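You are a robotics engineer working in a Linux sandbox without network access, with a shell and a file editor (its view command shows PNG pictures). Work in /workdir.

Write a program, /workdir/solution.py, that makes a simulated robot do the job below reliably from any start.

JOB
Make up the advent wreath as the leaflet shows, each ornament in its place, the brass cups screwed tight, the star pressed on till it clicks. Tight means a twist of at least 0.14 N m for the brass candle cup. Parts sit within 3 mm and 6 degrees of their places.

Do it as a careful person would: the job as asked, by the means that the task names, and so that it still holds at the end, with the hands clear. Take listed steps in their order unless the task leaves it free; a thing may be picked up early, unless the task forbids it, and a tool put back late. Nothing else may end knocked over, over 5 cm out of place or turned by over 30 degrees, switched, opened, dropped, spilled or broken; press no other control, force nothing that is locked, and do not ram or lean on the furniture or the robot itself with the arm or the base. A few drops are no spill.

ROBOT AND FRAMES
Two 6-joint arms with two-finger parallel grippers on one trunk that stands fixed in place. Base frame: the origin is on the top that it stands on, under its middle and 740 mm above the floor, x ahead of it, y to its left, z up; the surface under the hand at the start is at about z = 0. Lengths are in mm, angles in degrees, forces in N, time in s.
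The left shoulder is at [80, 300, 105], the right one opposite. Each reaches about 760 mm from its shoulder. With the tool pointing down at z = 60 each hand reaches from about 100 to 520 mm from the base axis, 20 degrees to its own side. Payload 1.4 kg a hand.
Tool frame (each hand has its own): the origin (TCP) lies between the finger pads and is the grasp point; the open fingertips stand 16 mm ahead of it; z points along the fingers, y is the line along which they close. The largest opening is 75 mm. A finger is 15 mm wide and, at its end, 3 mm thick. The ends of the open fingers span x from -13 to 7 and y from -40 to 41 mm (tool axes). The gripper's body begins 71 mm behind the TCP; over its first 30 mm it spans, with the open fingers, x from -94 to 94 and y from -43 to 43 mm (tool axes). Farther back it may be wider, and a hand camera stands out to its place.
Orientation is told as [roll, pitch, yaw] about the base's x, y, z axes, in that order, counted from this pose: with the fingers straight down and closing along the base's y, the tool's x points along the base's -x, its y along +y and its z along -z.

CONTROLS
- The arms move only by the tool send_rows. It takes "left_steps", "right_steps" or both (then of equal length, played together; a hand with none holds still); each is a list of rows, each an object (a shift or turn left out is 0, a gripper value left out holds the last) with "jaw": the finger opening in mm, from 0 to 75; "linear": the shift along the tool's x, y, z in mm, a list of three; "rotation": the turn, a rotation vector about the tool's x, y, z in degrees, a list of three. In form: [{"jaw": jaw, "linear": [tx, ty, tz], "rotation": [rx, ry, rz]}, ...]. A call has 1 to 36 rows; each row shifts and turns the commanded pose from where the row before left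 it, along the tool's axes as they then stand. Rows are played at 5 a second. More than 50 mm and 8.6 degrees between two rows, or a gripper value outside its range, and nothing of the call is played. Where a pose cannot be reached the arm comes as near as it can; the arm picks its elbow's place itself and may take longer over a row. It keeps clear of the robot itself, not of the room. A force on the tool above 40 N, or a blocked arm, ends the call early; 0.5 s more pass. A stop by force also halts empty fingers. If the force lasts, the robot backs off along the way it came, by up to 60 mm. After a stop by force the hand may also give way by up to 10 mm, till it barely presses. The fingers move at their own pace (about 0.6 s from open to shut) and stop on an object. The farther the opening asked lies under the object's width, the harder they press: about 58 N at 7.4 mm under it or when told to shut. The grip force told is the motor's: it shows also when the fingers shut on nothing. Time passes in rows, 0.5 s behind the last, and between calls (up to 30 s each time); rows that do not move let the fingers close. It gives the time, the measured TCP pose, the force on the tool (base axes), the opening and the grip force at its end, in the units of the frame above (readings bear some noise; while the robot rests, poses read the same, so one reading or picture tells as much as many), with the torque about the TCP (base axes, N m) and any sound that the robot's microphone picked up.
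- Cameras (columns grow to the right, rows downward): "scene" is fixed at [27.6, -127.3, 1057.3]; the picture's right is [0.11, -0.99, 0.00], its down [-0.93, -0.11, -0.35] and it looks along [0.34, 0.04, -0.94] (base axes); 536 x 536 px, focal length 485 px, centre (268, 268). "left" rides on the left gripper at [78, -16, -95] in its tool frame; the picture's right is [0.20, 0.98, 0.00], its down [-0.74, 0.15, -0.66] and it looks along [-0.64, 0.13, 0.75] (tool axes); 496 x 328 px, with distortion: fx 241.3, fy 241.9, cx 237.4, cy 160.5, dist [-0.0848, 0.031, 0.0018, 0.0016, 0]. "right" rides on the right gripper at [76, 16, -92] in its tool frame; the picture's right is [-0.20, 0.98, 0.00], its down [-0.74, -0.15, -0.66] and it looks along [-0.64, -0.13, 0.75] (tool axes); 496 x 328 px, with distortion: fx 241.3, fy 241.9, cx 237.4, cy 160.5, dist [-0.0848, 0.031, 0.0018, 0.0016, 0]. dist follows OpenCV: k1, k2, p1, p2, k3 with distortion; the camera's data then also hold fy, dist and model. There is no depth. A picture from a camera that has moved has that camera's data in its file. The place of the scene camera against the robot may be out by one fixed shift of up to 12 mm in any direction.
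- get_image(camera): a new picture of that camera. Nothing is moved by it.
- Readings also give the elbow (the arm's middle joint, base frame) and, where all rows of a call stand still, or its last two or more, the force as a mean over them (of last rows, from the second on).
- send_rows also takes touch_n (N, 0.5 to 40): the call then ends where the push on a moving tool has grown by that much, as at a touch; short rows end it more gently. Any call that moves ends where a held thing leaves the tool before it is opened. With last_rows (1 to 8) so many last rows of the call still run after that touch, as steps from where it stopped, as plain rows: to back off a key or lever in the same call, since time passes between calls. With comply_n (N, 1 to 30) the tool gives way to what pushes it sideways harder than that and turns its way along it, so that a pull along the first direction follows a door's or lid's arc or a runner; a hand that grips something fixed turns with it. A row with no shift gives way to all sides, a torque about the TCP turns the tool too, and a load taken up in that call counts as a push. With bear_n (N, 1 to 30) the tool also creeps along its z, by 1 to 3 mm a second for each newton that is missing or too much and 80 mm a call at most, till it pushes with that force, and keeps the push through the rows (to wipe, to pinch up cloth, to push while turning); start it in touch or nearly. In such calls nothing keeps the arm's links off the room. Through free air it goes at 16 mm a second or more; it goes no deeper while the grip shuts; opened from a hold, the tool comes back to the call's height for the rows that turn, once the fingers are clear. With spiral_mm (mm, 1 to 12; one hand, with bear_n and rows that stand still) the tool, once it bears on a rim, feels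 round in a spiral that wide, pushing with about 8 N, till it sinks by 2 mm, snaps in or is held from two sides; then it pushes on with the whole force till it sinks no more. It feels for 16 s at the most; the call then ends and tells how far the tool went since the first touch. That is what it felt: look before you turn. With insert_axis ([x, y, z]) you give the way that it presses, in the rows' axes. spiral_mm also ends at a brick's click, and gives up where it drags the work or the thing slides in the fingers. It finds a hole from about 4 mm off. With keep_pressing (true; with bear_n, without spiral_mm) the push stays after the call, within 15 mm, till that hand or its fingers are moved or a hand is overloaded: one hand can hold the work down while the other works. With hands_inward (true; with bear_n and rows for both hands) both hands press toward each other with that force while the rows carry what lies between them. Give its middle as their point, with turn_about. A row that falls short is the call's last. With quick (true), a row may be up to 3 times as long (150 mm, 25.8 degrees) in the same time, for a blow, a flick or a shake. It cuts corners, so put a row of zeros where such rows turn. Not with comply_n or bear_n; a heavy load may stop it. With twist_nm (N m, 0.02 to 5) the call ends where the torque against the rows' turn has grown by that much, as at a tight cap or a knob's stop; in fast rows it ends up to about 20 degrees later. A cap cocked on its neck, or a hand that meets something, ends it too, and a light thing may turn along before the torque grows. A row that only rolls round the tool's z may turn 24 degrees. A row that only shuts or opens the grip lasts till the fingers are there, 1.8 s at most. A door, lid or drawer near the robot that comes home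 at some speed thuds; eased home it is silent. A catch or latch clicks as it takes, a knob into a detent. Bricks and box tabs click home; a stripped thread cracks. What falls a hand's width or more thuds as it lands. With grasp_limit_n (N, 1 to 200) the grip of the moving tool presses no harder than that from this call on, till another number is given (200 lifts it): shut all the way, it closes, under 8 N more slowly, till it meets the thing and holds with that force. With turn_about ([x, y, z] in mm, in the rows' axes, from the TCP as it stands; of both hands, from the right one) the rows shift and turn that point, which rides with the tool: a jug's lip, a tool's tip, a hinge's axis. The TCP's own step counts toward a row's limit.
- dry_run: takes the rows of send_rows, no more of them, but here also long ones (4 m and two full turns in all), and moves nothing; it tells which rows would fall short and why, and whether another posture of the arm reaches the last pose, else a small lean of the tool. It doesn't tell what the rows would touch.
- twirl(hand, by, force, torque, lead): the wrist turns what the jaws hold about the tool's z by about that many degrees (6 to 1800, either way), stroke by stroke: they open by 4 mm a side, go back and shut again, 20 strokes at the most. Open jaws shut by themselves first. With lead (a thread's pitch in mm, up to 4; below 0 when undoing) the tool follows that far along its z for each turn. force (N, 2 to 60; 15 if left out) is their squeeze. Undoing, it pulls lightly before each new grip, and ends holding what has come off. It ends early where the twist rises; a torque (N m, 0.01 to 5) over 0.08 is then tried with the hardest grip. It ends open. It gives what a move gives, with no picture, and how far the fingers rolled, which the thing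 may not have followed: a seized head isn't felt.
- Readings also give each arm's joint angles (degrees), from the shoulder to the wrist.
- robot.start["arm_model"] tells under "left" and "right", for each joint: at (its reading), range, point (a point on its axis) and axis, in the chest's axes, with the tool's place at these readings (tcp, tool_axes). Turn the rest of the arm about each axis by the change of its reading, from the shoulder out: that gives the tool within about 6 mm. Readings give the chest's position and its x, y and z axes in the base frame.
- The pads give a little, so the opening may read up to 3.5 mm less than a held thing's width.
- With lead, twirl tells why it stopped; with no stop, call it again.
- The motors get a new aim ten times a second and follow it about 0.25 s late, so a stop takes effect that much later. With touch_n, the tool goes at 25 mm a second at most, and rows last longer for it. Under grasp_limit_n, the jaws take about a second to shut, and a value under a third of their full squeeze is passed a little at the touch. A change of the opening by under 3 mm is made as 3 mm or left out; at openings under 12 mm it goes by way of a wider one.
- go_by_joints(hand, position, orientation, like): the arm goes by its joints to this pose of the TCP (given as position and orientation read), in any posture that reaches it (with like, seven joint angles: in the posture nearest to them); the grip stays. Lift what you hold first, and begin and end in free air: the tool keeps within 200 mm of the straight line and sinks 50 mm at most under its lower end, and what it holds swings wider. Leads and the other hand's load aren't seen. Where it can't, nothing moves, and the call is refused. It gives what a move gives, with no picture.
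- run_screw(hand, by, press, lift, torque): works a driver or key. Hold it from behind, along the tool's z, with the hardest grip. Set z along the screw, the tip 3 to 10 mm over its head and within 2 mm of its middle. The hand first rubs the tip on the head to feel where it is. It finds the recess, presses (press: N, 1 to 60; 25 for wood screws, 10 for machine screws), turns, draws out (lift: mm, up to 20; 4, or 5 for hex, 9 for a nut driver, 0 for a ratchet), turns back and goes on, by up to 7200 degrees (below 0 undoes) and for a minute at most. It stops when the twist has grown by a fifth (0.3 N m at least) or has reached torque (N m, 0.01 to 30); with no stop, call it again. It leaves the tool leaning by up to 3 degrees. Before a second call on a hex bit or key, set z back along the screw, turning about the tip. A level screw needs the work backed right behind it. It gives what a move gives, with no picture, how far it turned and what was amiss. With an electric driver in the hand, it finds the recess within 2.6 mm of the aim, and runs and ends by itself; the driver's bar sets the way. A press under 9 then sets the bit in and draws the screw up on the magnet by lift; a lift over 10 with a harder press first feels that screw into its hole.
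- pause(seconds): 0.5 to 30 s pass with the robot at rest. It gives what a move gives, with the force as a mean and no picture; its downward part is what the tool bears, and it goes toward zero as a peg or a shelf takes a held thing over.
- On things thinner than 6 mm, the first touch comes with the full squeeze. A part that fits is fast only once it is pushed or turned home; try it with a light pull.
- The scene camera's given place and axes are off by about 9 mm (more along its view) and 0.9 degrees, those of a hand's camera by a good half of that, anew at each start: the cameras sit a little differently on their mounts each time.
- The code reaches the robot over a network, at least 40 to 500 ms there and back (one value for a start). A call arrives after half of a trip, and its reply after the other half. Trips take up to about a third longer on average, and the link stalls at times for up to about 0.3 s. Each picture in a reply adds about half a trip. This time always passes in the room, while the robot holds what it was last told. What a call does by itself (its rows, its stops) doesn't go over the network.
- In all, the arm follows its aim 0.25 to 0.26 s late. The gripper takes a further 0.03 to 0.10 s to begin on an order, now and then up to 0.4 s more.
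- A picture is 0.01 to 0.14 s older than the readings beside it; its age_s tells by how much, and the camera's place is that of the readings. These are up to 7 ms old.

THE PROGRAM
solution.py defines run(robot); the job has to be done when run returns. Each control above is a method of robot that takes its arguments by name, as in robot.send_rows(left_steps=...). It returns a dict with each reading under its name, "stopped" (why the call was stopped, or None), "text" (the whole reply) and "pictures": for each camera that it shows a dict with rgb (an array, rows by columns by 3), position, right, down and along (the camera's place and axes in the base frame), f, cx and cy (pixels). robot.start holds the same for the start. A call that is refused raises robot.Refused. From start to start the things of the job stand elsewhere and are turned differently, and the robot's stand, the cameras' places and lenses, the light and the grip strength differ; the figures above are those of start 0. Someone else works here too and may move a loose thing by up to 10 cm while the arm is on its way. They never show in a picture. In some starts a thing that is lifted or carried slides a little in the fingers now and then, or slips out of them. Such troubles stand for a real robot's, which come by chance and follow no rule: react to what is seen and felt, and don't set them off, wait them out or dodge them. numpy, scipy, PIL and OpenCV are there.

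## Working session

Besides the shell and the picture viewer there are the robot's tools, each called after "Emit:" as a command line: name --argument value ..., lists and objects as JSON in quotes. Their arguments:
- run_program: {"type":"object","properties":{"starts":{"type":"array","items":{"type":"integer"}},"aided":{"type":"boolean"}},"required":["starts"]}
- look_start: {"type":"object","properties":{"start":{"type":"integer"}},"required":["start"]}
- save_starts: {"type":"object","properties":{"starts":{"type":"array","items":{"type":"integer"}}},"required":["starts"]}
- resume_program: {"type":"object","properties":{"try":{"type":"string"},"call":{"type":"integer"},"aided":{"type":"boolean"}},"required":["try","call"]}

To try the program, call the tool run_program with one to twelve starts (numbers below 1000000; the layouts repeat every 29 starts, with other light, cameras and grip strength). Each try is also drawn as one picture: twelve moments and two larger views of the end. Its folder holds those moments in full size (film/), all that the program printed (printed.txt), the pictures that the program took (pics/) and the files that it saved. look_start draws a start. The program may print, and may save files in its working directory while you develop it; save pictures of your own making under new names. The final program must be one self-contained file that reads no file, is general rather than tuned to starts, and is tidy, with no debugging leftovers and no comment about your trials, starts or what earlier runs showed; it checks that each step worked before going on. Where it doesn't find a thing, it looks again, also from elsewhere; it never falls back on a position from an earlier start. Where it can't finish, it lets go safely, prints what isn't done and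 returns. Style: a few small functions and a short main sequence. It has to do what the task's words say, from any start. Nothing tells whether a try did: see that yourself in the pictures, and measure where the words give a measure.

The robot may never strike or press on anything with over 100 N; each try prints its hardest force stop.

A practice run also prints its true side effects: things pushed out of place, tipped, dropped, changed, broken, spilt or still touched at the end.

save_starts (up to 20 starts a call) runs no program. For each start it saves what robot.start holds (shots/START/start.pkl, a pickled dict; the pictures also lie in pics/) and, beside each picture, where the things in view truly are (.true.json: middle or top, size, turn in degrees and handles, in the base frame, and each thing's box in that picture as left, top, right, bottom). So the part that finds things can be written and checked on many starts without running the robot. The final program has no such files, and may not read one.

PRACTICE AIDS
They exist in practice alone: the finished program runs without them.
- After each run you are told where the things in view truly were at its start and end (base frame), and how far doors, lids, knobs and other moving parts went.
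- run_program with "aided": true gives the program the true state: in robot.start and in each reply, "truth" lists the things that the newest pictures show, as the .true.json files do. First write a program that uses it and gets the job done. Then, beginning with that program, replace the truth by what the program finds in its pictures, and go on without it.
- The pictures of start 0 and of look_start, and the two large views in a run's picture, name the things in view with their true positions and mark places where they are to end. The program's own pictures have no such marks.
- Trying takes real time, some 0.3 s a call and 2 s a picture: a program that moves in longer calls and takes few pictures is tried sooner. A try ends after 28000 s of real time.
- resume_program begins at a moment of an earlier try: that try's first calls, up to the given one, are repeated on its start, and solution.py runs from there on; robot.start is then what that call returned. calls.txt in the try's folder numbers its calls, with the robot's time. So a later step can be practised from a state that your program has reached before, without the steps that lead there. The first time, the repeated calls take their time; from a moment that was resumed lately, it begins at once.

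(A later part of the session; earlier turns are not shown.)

```bash
cd /workdir; cat src/i_job.py
```

```text
from h_grasp import *
# ---------------------------------------------------------------- taking and leaving


def close_on(arm, grip):
    arm.set_jaw(0, grip.force)
    if abs(arm.width - grip.width) > 2 + 0.15 * grip.width:
        raise Trouble(f"the fingers closed to {arm.width} mm instead of {grip.width}")


def let_go(arm):
    """Takes the strain off the arm and opens the fingers a little."""
    arm.follow([arm.q], free=False)
    arm.set_jaw(min(arm.width + LOOSE, 75), 30)
    arm.load = None


def rise(arm, by):
    arm.move(shifted(arm.pose, by * UP), free=False)


def check_load(site, arm):
    """Sees how the part lies in the fingers. Tells whether it shows there."""
    part, view = arm.load, arm.look()
    part.floor = -99.
    before = arm.held  #DEV
    arm.held, _ = load_in_view(site, arm, view)
    part.pose = compose(arm.pose, arm.held)
    site.note("  held", arm.held[0] - before[0], round(angle(before[1][:, 2], arm.held[1][:, 2]), 1), shows_well(site, [view], part), round(shows_well.last, 2), arm.width, site.truth(part))  #DEV
    return shows_well(site, [view], part)


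def look_closely(site, arm, part):
    """Corrects a part's pose from close by. Tells whether it lies much as was thought."""
    view, expected, others = arm.look(), part.pose, [other for other in site.parts if other is not part]
    clear = [unhidden(view, part, others)]
    fitted = settled(clear, part, (5, 5, 1.5))
    fresh = identify(site, [view], [part.kind], part.core, others) if likeness(clear, fitted) < 0.9 else fitted
    seen = fresh if fresh is not fitted and fresh.score > likeness(clear, fitted) + 0.12 else fitted
    site.note("  seen", seen.core - part.core, round(seen.tilt), round(likeness(clear, fitted), 2), round(fresh.score, 2), site.truth(seen))  #DEV
    if likeness(clear, seen) < 0.5:
        raise Trouble(f"the {part.kind} is not where it was")
    part.pose, part.floor = seen.pose, seen.floor
    return seen is fitted and steps_between(expected, part.pose, 8, 12) == 1


def take(site, way):
    """Grips a part and lifts it. Tells whether it lay as planned for."""
    _, _, part, arm, grip, hold = way
    site.note("take", part.kind, arm.side, part.pose[0], round(part.tilt), "grip", GRIPS[part.kind].index(grip), "spare %.0f" % way.spare, "lean %.0f" % np.degrees(np.arctan2(-hold[1][2, 0], -hold[1][2, 2])))  #DEV
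    site.travel(arm, arm.joints(shifted(compose(part.pose, hold), grip.rise * UP)), grip.opening)
    if not look_closely(site, arm, part):
        return False
    if ease(site, arm, part, grip, compose(part.pose, (hold[0][None], hold[1][None])), grip.opening) < min(way.spare, 6) - 3:
        site.note("  tight now")  #DEV
        return False
    lies = part.tilt > 60
    tool = shifted(compose(part.pose, hold), -2.5 * UP * lies)
    arm.move(shifted(tool, 8 * UP))
    arm.run(arm.run_up(tool), free=not lies)
    if not lies:
        arm.settle(tool, 1., 2)
    site.note("  at", arm.pose[0] - tool[0], arm.reply[arm.side + "_ft_force"])  #DEV
    close_on(arm, grip)
    arm.load, arm.grip, arm.held = part, grip, inverse(hold)
    rise(arm, grip.rise)
    if not check_load(site, arm):
        raise Trouble(f"the {part.kind} is not in the fingers as it should be")
    return True


def easiest_turn(site, arm, place):
    """The ease with which the held part can be left at a place, and its pose there at the best turn about its axis."""
    turns = turns_at(place, arm.grip)
    poses = compose(place.pose, (np.zeros((len(turns), 3)), spin(2, np.subtract(turns, turns[0]))))
    spare = ease(site, arm, place, arm.grip, compose(poses, inverse(arm.held)), arm.width + LOOSE)
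    return spare.max(), (poses[0][spare.argmax()], poses[1][spare.argmax()])


def carry(site, arm, place):
    """Brings the held part above a place. Gives the pose that it will have there."""
    _, pose = easiest_turn(site, arm, place)
    site.travel(arm, arm.joints(shifted(compose(pose, inverse(arm.held)), arm.grip.rise * UP)))
    return pose


def put_down(site, arm, place):
    part, pose = arm.load, carry(site, arm, place)
    site.note("put down", part.kind, pose[0], round(place.tilt))  #DEV
    check_load(site, arm)
    arm.move(shifted(compose(pose, inverse(arm.held)), -2 * UP), step=3, free=False)
    let_go(arm)
    part.pose = at_rest(part.at(pose)).pose
    rise(arm, arm.grip.rise)
    site.park(arm)


def put_away(site, arm):
    """Puts the held part down on the table as it suits the way it is held; if need be, from a little above."""
    name, kind = arm.load.kind, KINDS[arm.load.kind]
    for level in (0, 6, 14):
        places = [resting(name, tilt, heading, spot, level) for spot, _ in free_spots(site, 4) for tilt in kind.tilts
                  if tilt < 40 or tilt > 60 for heading in range(0, 360 if tilt else 1, 30)]
        spare = np.array([easiest_turn(site, arm, place)[0] for place in places])
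        if spare.max() > 2:
            stable = np.array([round(place.tilt) in kind.stable for place in places])
            return put_down(site, arm, places[np.argmax(spare + 10 * stable * (spare > 4))])
    raise Trouble(f"the {name} cannot be put down")


# ---------------------------------------------------------------- putting in

PROBES = np.vstack([np.zeros((3, 3)), spin(2, [0, 180, 90, 270]) @ [1.3, 0, 0], spin(2, [45, 225, 135, 315]) @ [2.5, 0, 0]])


def look_together(site, arm, watched):
    return [arm.look()] + ([side_view(site.other(arm), arm)] if watched else [])


def in_its_seat(site, part, shift=(2, 2, 4), tilt=3):
    """A prior that keeps a part near its seat."""
    mouth, home = DEPTHS[part.kind]
    upright = swing(part.pose[1][:, 2], UP) @ part.pose[1]
    return near_pose((seated(site, part.kind, part.seat).pose[0], upright), shift, tilt, about=mouth - home)


def observe(site, arm, watched, goal):
    """Measures the held part against its seat. Gives the tool pose that has it home, and its foot's way from there."""
    part, views = arm.load, look_together(site, arm, watched)
    seen, slipped = load_in_view(site, arm, views[0])
    arm.held = seen if slipped else arm.held
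    part.pose = compose(arm.pose, arm.held)
    firs = [site.in_seat("fir", 8)] * (part.kind == "star")
    fingers, stands = in_fingers(arm.held, arm.grip), [in_its_seat(site, fir, (0.4, 0.4, 1), 0.4) for fir in firs]

    def held(camera, pose):
        return compose(compose(arm.mount, inverse(camera)), pose)

    measure(site, views, [part] + firs, lambda cameras, poses: np.concatenate(
        [fingers(held(cameras[0], poses[0]))] + [stand(poses[1]) for stand in stands]))
    foot = put(firs[0].pose, (DEPTHS["star"][1] - DEPTHS["fir"][1]) * UP) if firs else goal[0]
    site.note("  obs", part.pose[0] - foot, "tilt %.1f" % part.tilt, "held", held(views[0].pose, part.pose)[0] - arm.held[0], "fix", *[put(v.fix, foot) - foot for v in views], [int(v.landmarks) for v in views], "like %.2f" % (shows_well(site, views, part), shows_well.last)[1], site.truth(part, foot))  #DEV
    arm.held = held(views[0].pose, part.pose)
    if not shows_well(site, views, part):
        raise Trouble(f"the {part.kind} is not in the fingers as it should be")
    return compose(compose(views[0].fix, (foot, goal[1])), inverse(arm.held)), part.pose[0] - foot


def find_mouth(site, arm, watched, goal):
    """Dips the held part at and around its seat until its foot is seen to go in. Gives how far it still is from home."""
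    mouth, home = DEPTHS[arm.load.kind]
    depth, planned, drift = mouth - home, arm.pose[1], np.zeros(3)
    for aside in PROBES:
        tool, _ = observe(site, arm, watched, goal)
        if norm(turn_of(tool[1] @ planned.T)) > 12 or arm.room(arm.joints(tool)) < 0:
            raise Trouble(f"the {arm.load.kind} has turned in the fingers")
        above = shifted(tool, aside - drift + (depth + 3) * UP)
        arm.run(arm.run_up(above))
        arm.settle(above, 0.6)
        arm.move(shifted(above, -9 * UP), step=2, free=False)
        _, away = observe(site, arm, watched, goal)
        if away[2] < depth - 2 and norm(away[:2]) < 7:
            return away[2]
        drift[:2] = np.clip(drift + 0.4 * (away - aside), -1.5, 1.5)[:2]
        rise(arm, 14)
    raise Trouble(f"the {arm.load.kind} does not go into its seat")


def insert(site, arm, seat):
    """Puts the held part in a seat, while the other hand's camera watches from the side."""
    part, watcher = arm.load, site.other(arm)
    place, (mouth, home) = seated(site, part.kind, seat), DEPTHS[part.kind]
    goal = carry(site, arm, place)
    watched = watch(site, watcher, goal[0] + (mouth - home + 5) * UP)
    site.note("insert", part.kind, seat, arm.side, arm.q.round(), "watched", watched)  #DEV
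    part.floor = place.floor
    left = find_mouth(site, arm, watched, goal)
    part.seat = seat
    for force in (3, 10, 20):
        if left > 1.2 and part.kind != "cup":
            end = shifted(arm.pose, -left * UP)
            arm.move(end, step=3, free=False)
            arm.push(end, force)
            left = observe(site, arm, watched, goal)[1][2]
    let_go(arm)
    rise(arm, arm.grip.rise)
    confirm(site, look_together(site, arm, watched), part)
    site.park(watcher)


def stands_right(site, views, part):
    """Whether a part that has been measured in these views stands in its seat."""
    away = part.pose[0] - seated(site, part.kind, part.seat).pose[0]
    site.note("  stands", part.kind, part.seat, away, "tilt %.1f" % part.tilt, "fix %.1f" % max(norm(put(v.fix, part.core) - part.core) for v in views), "like %.2f" % (shows_well(site, views, part), shows_well.last)[1], site.truth(part))  #DEV
    return norm(away[:2]) < 4 and away[2] < 2.8 and part.tilt < 7 and shows_well(site, views, part)


def confirm(site, views, part, shift=(2, 2, 4)):
    prior = in_its_seat(site, part, shift)
    measure(site, views, [part], lambda _, poses: prior(poses[0]))
    if not stands_right(site, views, part):
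        raise Trouble(f"the {part.kind} does not stand in its seat")


def put_in(site, kind, seat):
    """Fetches a part, by way of a resting place if need be, and puts it in its seat."""
    goal = seated(site, kind, seat)
    for _ in range(8):
        for arm in [arm for arm in site.arms if arm.load]:
            if easiest_turn(site, arm, goal)[0] > 1:
                return insert(site, arm, seat)
            put_away(site, arm)
        loose = [part for part in site.parts if part.kind == kind and part.seat is None]
        if not loose:
            raise Trouble(f"no {kind} is to be found")
        for arm in site.arms:
            site.park(arm)
        way, place = plan_way(site, loose, goal)
        if take(site, way) and place is not goal:
            put_down(site, way.arm, place)
    raise Trouble(f"the {kind} cannot be brought to its seat")


# ---------------------------------------------------------------- making fast

TIGHT = 0.32   # N m as read; the joints' friction is part of that
THREAD = 1440   # degrees from the first turn of a cup to the last, at 1 mm a turn
CUP_GRIP = GRIPS["cup"][0]


def longest_stroke(site, cup):
    """The arm that can turn a cup farthest in one go, and its holds along that stroke, 3 degrees apart."""
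    leans, turns, strokes = np.arange(-10, 46, 5.), np.arange(360, 0, -6.), []
    for arm in site.arms:
        spare = ease(site, arm, cup, CUP_GRIP, compose(cup.pose, holds(CUP_GRIP, leans, turns)), 42)
        for lean, good in zip(leans, spare > 8):
            runs, _ = ndimage.label(np.tile(good, 2))
            run = np.flatnonzero(runs == np.bincount(runs, minlength=2)[1:].argmax() + 1)
            span = 6 * min(len(run) - 1, 34)
            strokes.append((span - 2 * abs(lean - 3), arm, lean, 360 - 6 * np.median(run) if len(run) else 0, span))
    _, arm, lean, middle, span = max(strokes, key=lambda stroke: stroke[0])
    site.note("screw", arm.side, lean, span)  #DEV
    if span < 30:
        raise Trouble("no hand can turn the cup")
    return arm, holds(CUP_GRIP, lean, middle + np.arange(span / 2, -span / 2 - 1, -3))


def turn_cup(arm, tools):
    """One stroke with the cup in the fingers. Tells whether the cup became tight in it."""
    path = arm.joints(shifted(tools, arm.pose[0] - tools[0][0] - UP))
    if arm.follow(path[2::2], free=False, twist_nm=0.2) or not arm.reply["stopped"]:
        return False
    reached = norm(path - arm.q).argmin()
    for q in path[reached + 1:reached + 10]:
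        arm.follow([q], still=1, free=False)
        say("    twist", arm.twist)  #DEV
        if arm.twist > TIGHT:
            return True
    return False


def screw(site, cup):
    """Screws a cup down its stud, stroke by stroke, until it is tight."""
    cup.pose = cup.pose[0], site.wreath[1]
    arm, stroke = longest_stroke(site, cup)
    site.park(site.other(arm))
    site.travel(arm, arm.joints(shifted(compose(cup.pose, (stroke[0][0], stroke[1][0])), CUP_GRIP.rise * UP)), 42)
    view = arm.look()
    confirm(site, [view], cup)
    home = compose(site.wreath, (SEATS[cup.seat], LEVEL))
    tight = False
    while not tight:
        if cup.turned > 1.6 * THREAD:
            cup.turned = 0
            raise Trouble("the cup does not screw down")
        tools = compose(compose(view.fix, shifted(home, max(THREAD - cup.turned, 0) / 360 * UP)), stroke)
        arm.run(arm.run_up((tools[0][0], tools[1][0])))
        close_on(arm, CUP_GRIP)
        tight = turn_cup(arm, tools)
        reached = norm(arm.joints(tools) - arm.q).argmin()
        cup.turned += 3 * reached
        if tight or cup.turned < 250: site.note("  stroke", cup.turned, arm.pose[0] - tools[0][reached], arm.twist, arm.reply[arm.side + "_ft_force"], tight, site.truth(cup))  #DEV
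        let_go(arm)
        if not tight:
            arm.run(arm.joints(shifted(tools, 4 * UP))[reached::-2])
    rise(arm, CUP_GRIP.rise)
    confirm(site, [arm.look()], cup)
    if cup.turned < 0.8 * THREAD and cup.pose[0][2] > WREATH_TOP + 2.5:
        raise Trouble("the cup sticks before it is down")
    cup.pose, cup.fast = home, True


def star_askew(site, star):
    """By how much the star has to turn to face the bow."""
    return wrap(bearing(site.wreath[1][:, 1]) - bearing(star.pose[1][:, 0]), 180)


def star_hold(site, star):
    """The arm and the hold by its faces with which the star can be turned to face the bow, and that turn."""
    askew, leans, ways = star_askew(site, star), np.arange(-10, 51, 5.), []
    for arm, by, side in itertools.product(site.arms, (askew, askew - np.copysign(180, askew)), STAR_FACES.turns):
        tools = compose(star.pose, holds(STAR_FACES, leans, side + np.linspace(0, by, 8)))
        spare = ease(site, arm, star, STAR_FACES, tools, STAR_FACES.opening).min(1)
        hold = [x[0] for x in holds(STAR_FACES, leans[spare.argmax()], [side])]
        ways.append((spare.max() - abs(by) / 60, arm, hold, by))
    spare, arm, hold, by = max(ways, key=lambda way: way[0])
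    site.note("press", arm.side, spare, by, np.degrees(np.arctan2(-hold[1][2, 0], -hold[1][2, 2])))  #DEV
    if spare < 0:
        raise Trouble("no hand can get at the star")
    return arm, hold, by


def press(site, star):
    """Turns the star to face the bow and presses it on until it clicks."""
    star.pose = star.pose[0], swing(star.pose[1][:, 2], UP) @ star.pose[1]
    arm, hold, by = star_hold(site, star)
    site.park(site.other(arm))
    site.travel(arm, arm.joints(shifted(compose(star.pose, hold), STAR_FACES.rise * UP)), STAR_FACES.opening)
    view = arm.look()
    confirm(site, [view], star, (1.2, 1.2, 0.7))
    pose = compose(view.fix, (star.pose[0], spin(2, bearing(star.pose[1][:, 0]))))
    by += wrap(star_askew(site, star) - by, 180)
    arm.move(shifted(compose(pose, hold), 8 * UP))
    arm.run(arm.run_up(compose(pose, hold)))
    close_on(arm, STAR_FACES)
    tools = compose(compose(pose, (np.zeros((12, 3)), spin(2, np.linspace(0, by, 12)))), hold)
    arm.run(arm.joints(tools), free=False)
    for force in (6, 12, 18, 24, 30, 34):
        if not site.clicked():
            arm.push((tools[0][-1], tools[1][-1]), force)
            site.note("  push", force, arm.pose[0] - tools[0][-1], arm.reply[arm.side + "_ft_force"])  #DEV
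    arm.move((tools[0][-1], tools[1][-1]), free=False)
    let_go(arm)
    star.pose = star.pose[0], spin(2, by) @ star.pose[1]
    rise(arm, STAR_FACES.rise)
    confirm(site, [arm.look()], star, (1.2, 1.2, 0.7))
    site.note("  askew", star_askew(site, star))  #DEV
    if not site.clicked():
        raise Trouble("the star has not clicked")
    star.fast = True


# ---------------------------------------------------------------- the job

# The leaflet's order, as kind and seat. Seats count anticlockwise from the one opposite the bow; 8 is the middle.
STEPS = [("cup", 7), ("cup", 5), ("cup", 1), ("cup", 3), ("fir", 8), ("star", 8), ("blue", 2), ("cone", 0), ("rose", 4),
         ("gold", 6), ("candle", 7), ("candle", 5), ("candle", 1), ("candle", 3)]
MAKE_FAST = {"cup": screw, "star": press}


def undone(site):
    parts = [site.in_seat(*step) for step in STEPS]
    return [step for step, part in zip(STEPS, parts) if not part or part.kind in MAKE_FAST and not part.fast]


def do_step(site, kind, seat):
    if not site.in_seat(kind, seat):
        put_in(site, kind, seat)
    if kind in MAKE_FAST:
        MAKE_FAST[kind](site, site.in_seat(kind, seat))


def follow_wreath(site, views):
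    """Moves the wreath, and what stands on it, to where the views show it."""
    for _ in range(2):
        measure(site, views, [], lambda *_: [])
        seen = [compose(view.fix, site.wreath) for view in views]
        now = wreath_pose(*np.median([[*at[:2], bearing(axes[:, 0])] for at, axes in seen], axis=0))
        site.note("  wreath", now[0] - site.wreath[0], round(bearing(now[1][:, 0]) - bearing(site.wreath[1][:, 0]), 1))  #DEV
        motion, site.wreath = compose(now, inverse(site.wreath)), now
        for thing in views + [part for part in site.parts if part.seat is not None]:
            thing.pose = compose(motion, thing.pose)


def review(site):
    """Looks the wreath over from all sides and forgets what is not in its seat."""
    views = [view for arm in site.arms for view in survey_views(site, arm, put(site.wreath, SEATS + 25 * UP), 3)]
    follow_wreath(site, views)
    for part in [part for part in site.parts if part.seat is not None and not (part.kind == "cup" and part.fast)]:
        part.pose = fit_part([unhidden(view, part, site.parts) for view in views], part, in_its_seat(site, part)).pose
        if not (stands_right(site, views, part) or part.fast):
            site.parts.remove(part)
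        elif part.kind == "star" and abs(star_askew(site, part)) > 4.5:
            part.fast = False
        if part.kind == "star": site.note("  askew", star_askew(site, part))  #DEV


def withdraw(site):
    """Takes both hands straight up and out of the way. A hand keeps the loose part that it still holds."""
    for arm in site.arms:
        arm.send([{}])
        if not arm.load or arm.load.seat is not None or arm.width < 0.7 * arm.grip.width:
            let_go(arm)
    for higher in (0, 40, 80):
        for arm in sorted((arm for arm in site.arms if not arm.parked), key=lambda arm: -arm.pose[0][2]):
            path = arm.line(shifted(arm.pose, max(arm.free_height + higher - arm.pose[0][2], 0) * UP), 8)
            arm.follow(np.vstack([arm.q, path[arm.room(path) > -6]]), free=False)
            with contextlib.suppress(Trouble):
                site.park(arm)


def clear_hands(site):
    withdraw(site)
    for arm in site.arms:
        if arm.load:
            put_away(site, arm)


def regroup(site, start_over):
    """After trouble: gets the hands clear and, unless one is to try again with what it holds, looks everything over."""
    for arm in site.arms:
        arm.mishaps += [] if arm.parked else [arm.q]
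    clear_hands(site) if start_over else withdraw(site)
    if not any(arm.load for arm in site.arms):
        site.unseen = True
        review(site)
        survey(site)


def work(site):
    """Does the steps in their order, each with several tries, until a review finds nothing left to do."""
    troubles, count = collections.Counter(), 0
    while True:
        try:
            if count:
                regroup(site, start_over=count % 2 == 0)
            elif site.missing():
                survey(site)
                site.checkpoint()  #DEV
            while undone(site):
                do_step(site, *undone(site)[0])
                site.checkpoint()  #DEV
            review(site)
            if not undone(site):
                return
            raise Trouble("the wreath is not as it should be")
        except Trouble as trouble:  #DEV
            site.note("TROUBLE", undone(site)[:1], trouble)  #DEV
        #FINAL except Trouble:
            troubles[len(undone(site))] += 1
            if (count := troubles[len(undone(site))]) > 6:
                raise


def run(robot):
    site = Site(robot)
    try:
        learn_arms(site)
        work(site)
        print("The wreath is made up.")
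    except Trouble as trouble:
        print(f"Stopped: {trouble}. Not done:", ", ".join(f"{kind} in seat {seat}" for kind, seat in undone(site)))
        with contextlib.suppress(Trouble):
            if site.wreath is not None:
                clear_hands(site)
```

```bash
cd /workdir; cat src/e_plan.py src/f_site.py
```

```text
from d_shapes import *
# ---------------------------------------------------------------- keeping clear

TRAVEL_GAP = 25.


def solid(pose, half, radius):
    """A box with its upright edges rounded off; with no length and width it is a cylinder."""
    return np.r_[pose[0], pose[1].ravel(), half, radius]


def part_solids(part):
    solids = []
    for colour, points, _ in part.shape:
        low, high = points.min(0), points.max(0)
        half = (high - low) / 2
        radius = 0.5 if colour == "grey" else half[:2].min()
        solids.append(solid(compose(part.pose, ((low + high) / 2, LEVEL)), half - [radius, radius, 0], radius))
    return solids


def part_balls(part):
    """Balls that fill out a part, in its own frame."""
    balls = []
    for _, points, _ in part.shape:
        radius, low, high = abs(points[:, :2]).max(), points[:, 2].min(), points[:, 2].max()
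        inset = min(0.7 * radius, (high - low) / 2)
        balls += [(0, 0, z, radius) for z in np.linspace(low + inset, high - inset, int((high - low) / (radius + 3)) + 1)]
    return np.array(balls)


def rod(a, b, radius):
    return solid(((a + b) / 2, swing(UP, b - a)), (0, 0, norm(b - a) / 2 + 0.7 * radius), radius)


def clearance(balls, solids):
    """The least gap between each set of balls (x, y, z, radius) and the solids."""
    sets = balls.reshape(-1, *balls.shape[-2:])
    if len(sets) > 1 and balls.size * len(solids) > 1e6:
        return np.concatenate([clearance(half, solids) for half in np.array_split(sets, 2)]).reshape(balls.shape[:-2])
    axes = solids[:, 3:12].reshape(-1, 3, 3).astype(np.float32)
    middles = np.einsum("mi,mij->jm", solids[:, :3], axes).astype(np.float32)
    half, radius = solids[:, 12:15].T.astype(np.float32), solids[:, 15].astype(np.float32)
    balls = balls.astype(np.float32)
    x, y, z = (abs(balls[..., :3] @ axes[:, :, k].T - middles[k]) - half[k] for k in range(3))
    across = np.sqrt(np.maximum(x, 0) ** 2 + np.maximum(y, 0) ** 2) - radius
    gap = np.sqrt(np.maximum(across, 0) ** 2 + np.maximum(z, 0) ** 2) + np.minimum(np.maximum(across, z), 0)
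    return (gap.min(-1) - balls[..., 3]).min(-1)


def finger_balls(jaw):
    balls = []
    for z in (13.6, 7, -1, -10, -20, -32, -45, -59):
        front = np.interp(z, [-59, -45, -32, -1, 16], [-98, -60, -43, -16, -3])
        r = np.interp(z, [-49, -13, 16], [12, 3.5, 1.5])
        for x in np.linspace(front + r, 6.5 - r, int((6.5 - front) / (8 + r)) + 2):
            balls += [(x, side * (jaw / 2 + r), z, r) for side in (-1, 1)]
    return np.array(balls)


def body_balls(sign):
    """The gripper's body, the wrist and the camera on its bracket."""
    balls = [(x, y, -81, 16) for x in np.linspace(-79, -7, 5) for y in np.linspace(-32, 32, 4)]
    balls += [(x, y, z, 4) for x in (-92, 4) for y in (-42, 0, 42) for z in (-64, -82, -101)]
    balls += [(-44, 0, z, 36) for z in (-118, -142, -166)]
    balls += [(x, y * sign, z, r) for x, y, z, r in ((86, -17, -104, 25), (58, -12, -116, 17), (34, -8, -120, 17),
                                                     (10, -4, -122, 17))]
    return np.array(balls)


def carried(balls, poses):
    """Balls of the tool's frame at each of these tool poses."""
    points = balls[:, :3] @ np.swapaxes(poses[1], -1, -2) + poses[0][..., None, :]
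    return np.concatenate([points, np.broadcast_to(balls[:, 3:], points.shape[:-1] + (1,))], -1)


def strung(a, b, count, radius):
    points = np.linspace(a, b, count, axis=-2)
    return np.concatenate([points, np.full(points.shape[:-1] + (1,), radius)], -1)


def arm_solids(arm, posture):
    """The room that the other arm has to leave to this one."""
    elbow, hinge, wrist, tool = links(arm.base, posture)
    hand = [solid(compose(tool, (np.array(at), LEVEL)), half, 35) for at, half in
            (((-43, 0, -45), (45, 45, 85)), ((60, 0, -110), (45, 25, 55)))]
    return hand + arm_base(arm) + [rod(arm.root, elbow, 65), rod(elbow, hinge, 75), rod(hinge, wrist, 75),
                                   rod(wrist, tool[0] - 100 * tool[1][:, 2], 75)]


def arm_base(arm):
    foot = arm.read_base[0] * [1, 1, 0], LEVEL
    return [solid(foot, (2, 67, 70), 48), solid(foot, (0, 0, 119), 68)]


def arm_gap(arm, postures, things, ground, jaw, load):
    """How far the arm, with a load of balls, stays from things, ground and itself. The fingertips may skim the ground."""
    elbow, hinge, wrist, tools = links(arm.base, postures)
    fingers = finger_balls(jaw)
    tips = carried(fingers[fingers[:, 2] > -25], tools)
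    body = carried(np.vstack([fingers[fingers[:, 2] < -25], body_balls(arm.sign), load]), tools)
    hand = np.concatenate([tips, body], -2)
    upper = strung(np.broadcast_to(arm.root, elbow.shape), elbow, 7, 38)
    limbs = np.concatenate([strung(elbow, hinge, 7, 50), strung(hinge, wrist, 2, 42), upper[..., 3:, :]], -2)
    own = (norm(hand[..., None, :3] - upper[..., None, :, :3]).min(-1) - hand[..., 3] - 43).min(-1)
    skim = clearance(tips, ground)
    return np.min([own, clearance(hand, np.array(arm_base(arm))), clearance(np.concatenate([hand, limbs], -2), things),
                   10 + skim, 8 + 4 * skim, clearance(np.concatenate([body, limbs], -2), ground)], axis=0)


def waypoints(arm, ends, count):
    """Postures to pass through: above the two ends, folded up, and scattered in between."""
    folded = [np.r_[q[0], HOME[1:4], q[4:] * share] for q in ends for share in (0, 1)]
    raised = [q + np.array([0, -1, more, -more / 2, 0, 0]) * by for q in ends for by in (5, 10, 20, 35)
              for more in (-0.7, 0, 0.7)]
    anchors = np.array(list(ends) + folded)
    mixed = CHANCE.dirichlet(np.full(len(anchors), 0.3), count) @ anchors
    return np.vstack([folded, raised, mixed + CHANCE.normal(0, [10, 10, 12, 15, 15, 20], (count, 6))])


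def route(arm, goal, gap):
    """A clear way of postures from here to the goal; gap(postures) tells how clear they are."""
    ends = np.array([arm.q, goal])
    end_places, end_gaps = forward(arm.base, ends)[0], gap(ends)

    def clear(postures):
        away = norm(forward(arm.base, postures)[0][:, None] - end_places)
        return gap(postures) > np.minimum((end_gaps - 2 + wanted * away / 125).min(1), wanted)

    for count, wanted in ((20, TRAVEL_GAP), (150, TRAVEL_GAP), (150, 0.55 * TRAVEL_GAP)):
        nodes = waypoints(arm, ends, count)
        nodes = np.vstack([ends, nodes[clear(nodes) & (arm.room(nodes) > 3)]])
        cost = norm((nodes[:, None] - nodes) * [1, 1, 1, 0.5, 0.5, 0.3]) + 8
        legs = {}
        for _ in range(2 * count):
            towards, chain = dijkstra(cost, indices=1, return_predecessors=True)[1], [0]
            while chain[-1] not in (1, -9999):
                chain.append(towards[chain[-1]])
            if chain[-1] != 1:
                break
            for a, b in zip(chain, chain[1:]):
                if (a, b) not in legs:
                    legs[a, b] = arm.sweep(nodes[a], nodes[b])
                    if not clear(np.linspace(nodes[a], nodes[b], 2 * len(legs[a, b]) + 1)[1:-1]).all():
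                        cost[a, b] = cost[b, a] = np.inf
                        break
            else:
                return np.vstack([np.vstack([legs[leg], legs[leg][-1:]]) for leg in zip(chain, chain[1:])])
    raise Trouble(f"no clear way for the {arm.side} arm")
from e_plan import *
import hook  #DEV
# ---------------------------------------------------------------- the work place


class Site:
    """What is known of the work place: the arms, the wreath, the boards and the parts."""

    def __init__(self, robot):
        self.arms = [Arm(robot, "left"), Arm(robot, "right")]
        self.wreath = self.middle = None   # its pose now, and where on the table it stood at first
        self.parts, self.boards = [], []
        self.unseen = True   # while so, the hands stay above anything that may stand on the table

    def note(self, *words):  #DEV
        say("[%d]" % self.arms[0].robot.n, *words)  #DEV
    def truth(self, part, foot=None): return hook.truth(self, part, foot)  #DEV
    def checkpoint(self): hook.checkpoint(self)  #DEV

    def other(self, arm):
        return self.arms[arm is self.arms[0]]

    def missing(self):
        return [kind for kind in KINDS if sum(part.kind == kind for part in self.parts) < KINDS[kind].count]

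    def in_seat(self, kind, seat):
        return next((part for part in self.parts if (part.kind, part.seat) == (kind, seat)), None)

    def clicked(self):
        return any("snap" in arm.sounds for arm in self.arms)

    def room(self):
        """The robot's trunk, and the walls and the leaflet, which stand about the wreath."""
        boxes = (([0, 1050, 0], (2000, 490, 2000), LEVEL), ([0, -1100, 0], (2000, 495, 2000), LEVEL),
                 ([880, 0, 0], (495, 2000, 2000), LEVEL), ([256, 0, 126], (25, 265, 140), spin(1, 18)))
        return [solid((0 * UP, LEVEL), (0, 0, 60), 60), solid((0 * UP, LEVEL), (0, 0, 1200), 42)] + [
            solid((self.middle + at, R), half, 5) for at, half, R in boxes]

    def ground(self):
        """The table, the wreath's base with its bow, and the boards' plates."""
        base = [solid(compose(self.wreath, ((x, 0, -WREATH_TOP / 2), LEVEL)), (0, y, WREATH_TOP / 2), radius)
                for x, y, radius in ((0, 0, WREATH_RADIUS + 2), (BOW[0], 14, 16))]
        return [solid((-500 * UP, LEVEL), (2000, 2000, 500), 1)] + base + [part_solids(board)[0] for board in self.boards]

    def things(self, but=()):
        """The boards' rails and the parts that are not in a hand."""
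        but = [*but, *(arm.load for arm in self.arms)]
        return [piece for board in self.boards for piece in part_solids(board)[1:]] + [
            piece for part in self.parts if part not in but for piece in part_solids(part)]

    def level(self, point):
        """The height of the table, board, rail or wreath under a point."""
        solids = np.array(self.ground() + self.things(but=self.parts))
        return next((z for z in (WREATH_TOP, 26., 8.) if clearance(np.array([[*point[:2], z - 1, 0]]), solids) < 0), 0.)

    def gap(self, arm, jaw, part=None):
        """A function that tells how clear of everything the arm is in each of some postures.

        For a hold on a part, that part does not count and the other arm is taken to be parked.
        """
        other = self.other(arm)
        things = self.room() + self.things([part]) + arm_solids(other, HOME if part else other.q)
        things += [solid((np.array([600., 0, 0]), LEVEL), (480, 900, 122), 5)] * self.unseen
        load = carried(part_balls(arm.load), arm.held) if arm.load and not part else np.zeros((0, 4))
        things, ground = np.array(things), np.array(self.ground())
        return lambda postures: arm_gap(arm, postures, things, ground, jaw, load)

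    def travel(self, arm, posture, jaw=None):
        path = route(arm, posture, self.gap(arm, jaw or arm.width))
        arm.free_height = forward(arm.base, posture)[0][2]
        arm.run(path, jaw=jaw, still=1)

    def park(self, arm):
        if not arm.parked:
            self.travel(arm, HOME)


def wreath_viewpoints(site, arm, count=9):
    """Postures as unlike each other as can be, each of which shows most of the wreath's marks."""
    yaw, lean, side, x, y, z = CHANCE.uniform([-100, -5, -25, -140, -140, 150], [100, 50, 25, 140, 140, 300], (6000, 6)).T
    tools = site.wreath[0] * [1, 1, 0] + np.c_[x, y, z], tool_axes(bearing(site.wreath[0] - arm.root) + yaw, lean, side)
    postures, cameras = arm.joints(tools), compose(tools, arm.mount)
    shown = arm.blind.sees(arm.blind.project(put(site.wreath, MARKS), cameras), 12).sum(1)
    sights = cameras[0] - site.wreath[0]
    postures = postures[(shown >= 8) & (arm.room(postures) > 5) & (norm(sights) < 370) & (unit(sights)[:, 2] > 0.65)][:250]
    postures = postures[site.gap(arm, 75)(postures) > TRAVEL_GAP]
    chosen = [arm.q]
    for _ in range(count):
        chosen.append(postures[norm((postures[:, None] - chosen) * [3, 2, 1.5, 0.7, 1, 0.6]).min(1).argmax()])
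    return sorted(chosen[1:], key=lambda q: q[5])


def first_view(arm, wreath):
    """Looks about from high up until the wreath shows. Gives the view and the wreath's rough x, y and yaw."""
    for target in (wreath[:2], [300, 110 * arm.sign], [300, -110 * arm.sign], [420, 0], [200, 0]):
        target = np.r_[target, WREATH_TOP]
        arm.follow(arm.sweep(arm.q, arm.joints(viewing_pose(arm, target, bearing(target - arm.root), 22, 0, 340))))
        view = arm.look()
        if found := match_marks(view, wreath[2], 45):
            return view, found
    raise Trouble("the wreath is not to be seen")


def learn_arms(site):
    """Finds the wreath and calibrates both arms on it."""
    wreath, views = np.array([320., 0., 0.]), []
    for arm in site.arms:
        arm.follow(np.vstack([up := arm.line((arm.pose[0] + 70 * UP, tool_axes(0, 20))), arm.sweep(up[-1], HOME)]), jaw=75)
    for arm in site.arms:
        view, found = first_view(arm, wreath)
        wreath = calibrate([arm], [view], found)
        site.wreath, site.middle = wreath_pose(*wreath), wreath * [1, 1, 0]
        views.append(view)
        for q in wreath_viewpoints(site, arm):
            with contextlib.suppress(Trouble):
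                site.travel(arm, q)
            view = arm.look()
            if match_marks(view, wreath[2], 20):
                views.append(view)
        site.park(arm)
    wreath = calibrate(site.arms, views, wreath)
    for arm in site.arms:
        arm.tips = find_fingertips([view for view in views if view.arm is arm])
    wreath = calibrate(site.arms, views, wreath)
    site.wreath, site.middle = wreath_pose(*wreath), wreath * [1, 1, 0]
    site.note("learnt", wreath, round(calibrate.rms, 2), len(views))  #DEV


def viewpoints(arm, targets, near, far, count):
    """Scattered postures from which the arm's camera looks at one of the targets, and the camera's poses."""
    aims = targets[CHANCE.integers(len(targets), size=count)]
    yaw, lean, side, distance = CHANCE.uniform([-115, -25, -25, near], [115, 45, 25, far], (count, 4)).T
    postures = arm.joints(viewing_pose(arm, aims, bearing(aims - arm.root) + yaw, lean, side, distance))
    postures = postures[arm.room(postures) > 4]
    return postures, compose(forward(arm.base, postures), arm.mount)


def survey_postures(site, arm, cells, count):
    """A few postures that between them show each cell of the table from several sides."""
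    postures, cameras = viewpoints(arm, cells, 260, 420, 3000)
    clear = site.gap(arm, 75)(postures) > TRAVEL_GAP
    postures, cameras = postures[clear], (cameras[0][clear], cameras[1][clear])
    sights = cameras[0][:, None] - cells
    worth = arm.blind.sees(arm.blind.project(cells, cameras), 18) * np.clip(unit(sights)[..., 2] * 5 - 2.5, 0, 1)
    worth *= np.minimum(330 / norm(sights), 1) ** 2
    chosen = []
    for _ in range(count):
        chosen.append(worth.sum(1).argmax())
        alike = (unit(sights) * unit(sights[chosen[-1]])).sum(-1) > np.cos(np.radians(22))
        worth *= np.where(worth[chosen[-1]] > 0, np.where(alike, 0.15, 0.45), 1)
    order = [arm.q]
    left = list(postures[chosen])
    while left:
        order.append(left.pop(np.argmin([norm(q - order[-1]) for q in left])))
    return order[1:]


def table_cells(site, step):
    x, y = np.mgrid[-320:240:step, -530:540:step].reshape(2, -1)
    cells = np.c_[x, y, 0 * x + 20] + site.middle
    return cells[cells[:, 0] > 40]


def survey_views(site, arm, cells, count):
    views = []
    for q in survey_postures(site, arm, cells, count):
        with contextlib.suppress(Trouble):
            site.travel(arm, q, 75)
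            views.append(arm.look())
    site.park(arm)
    return views
```

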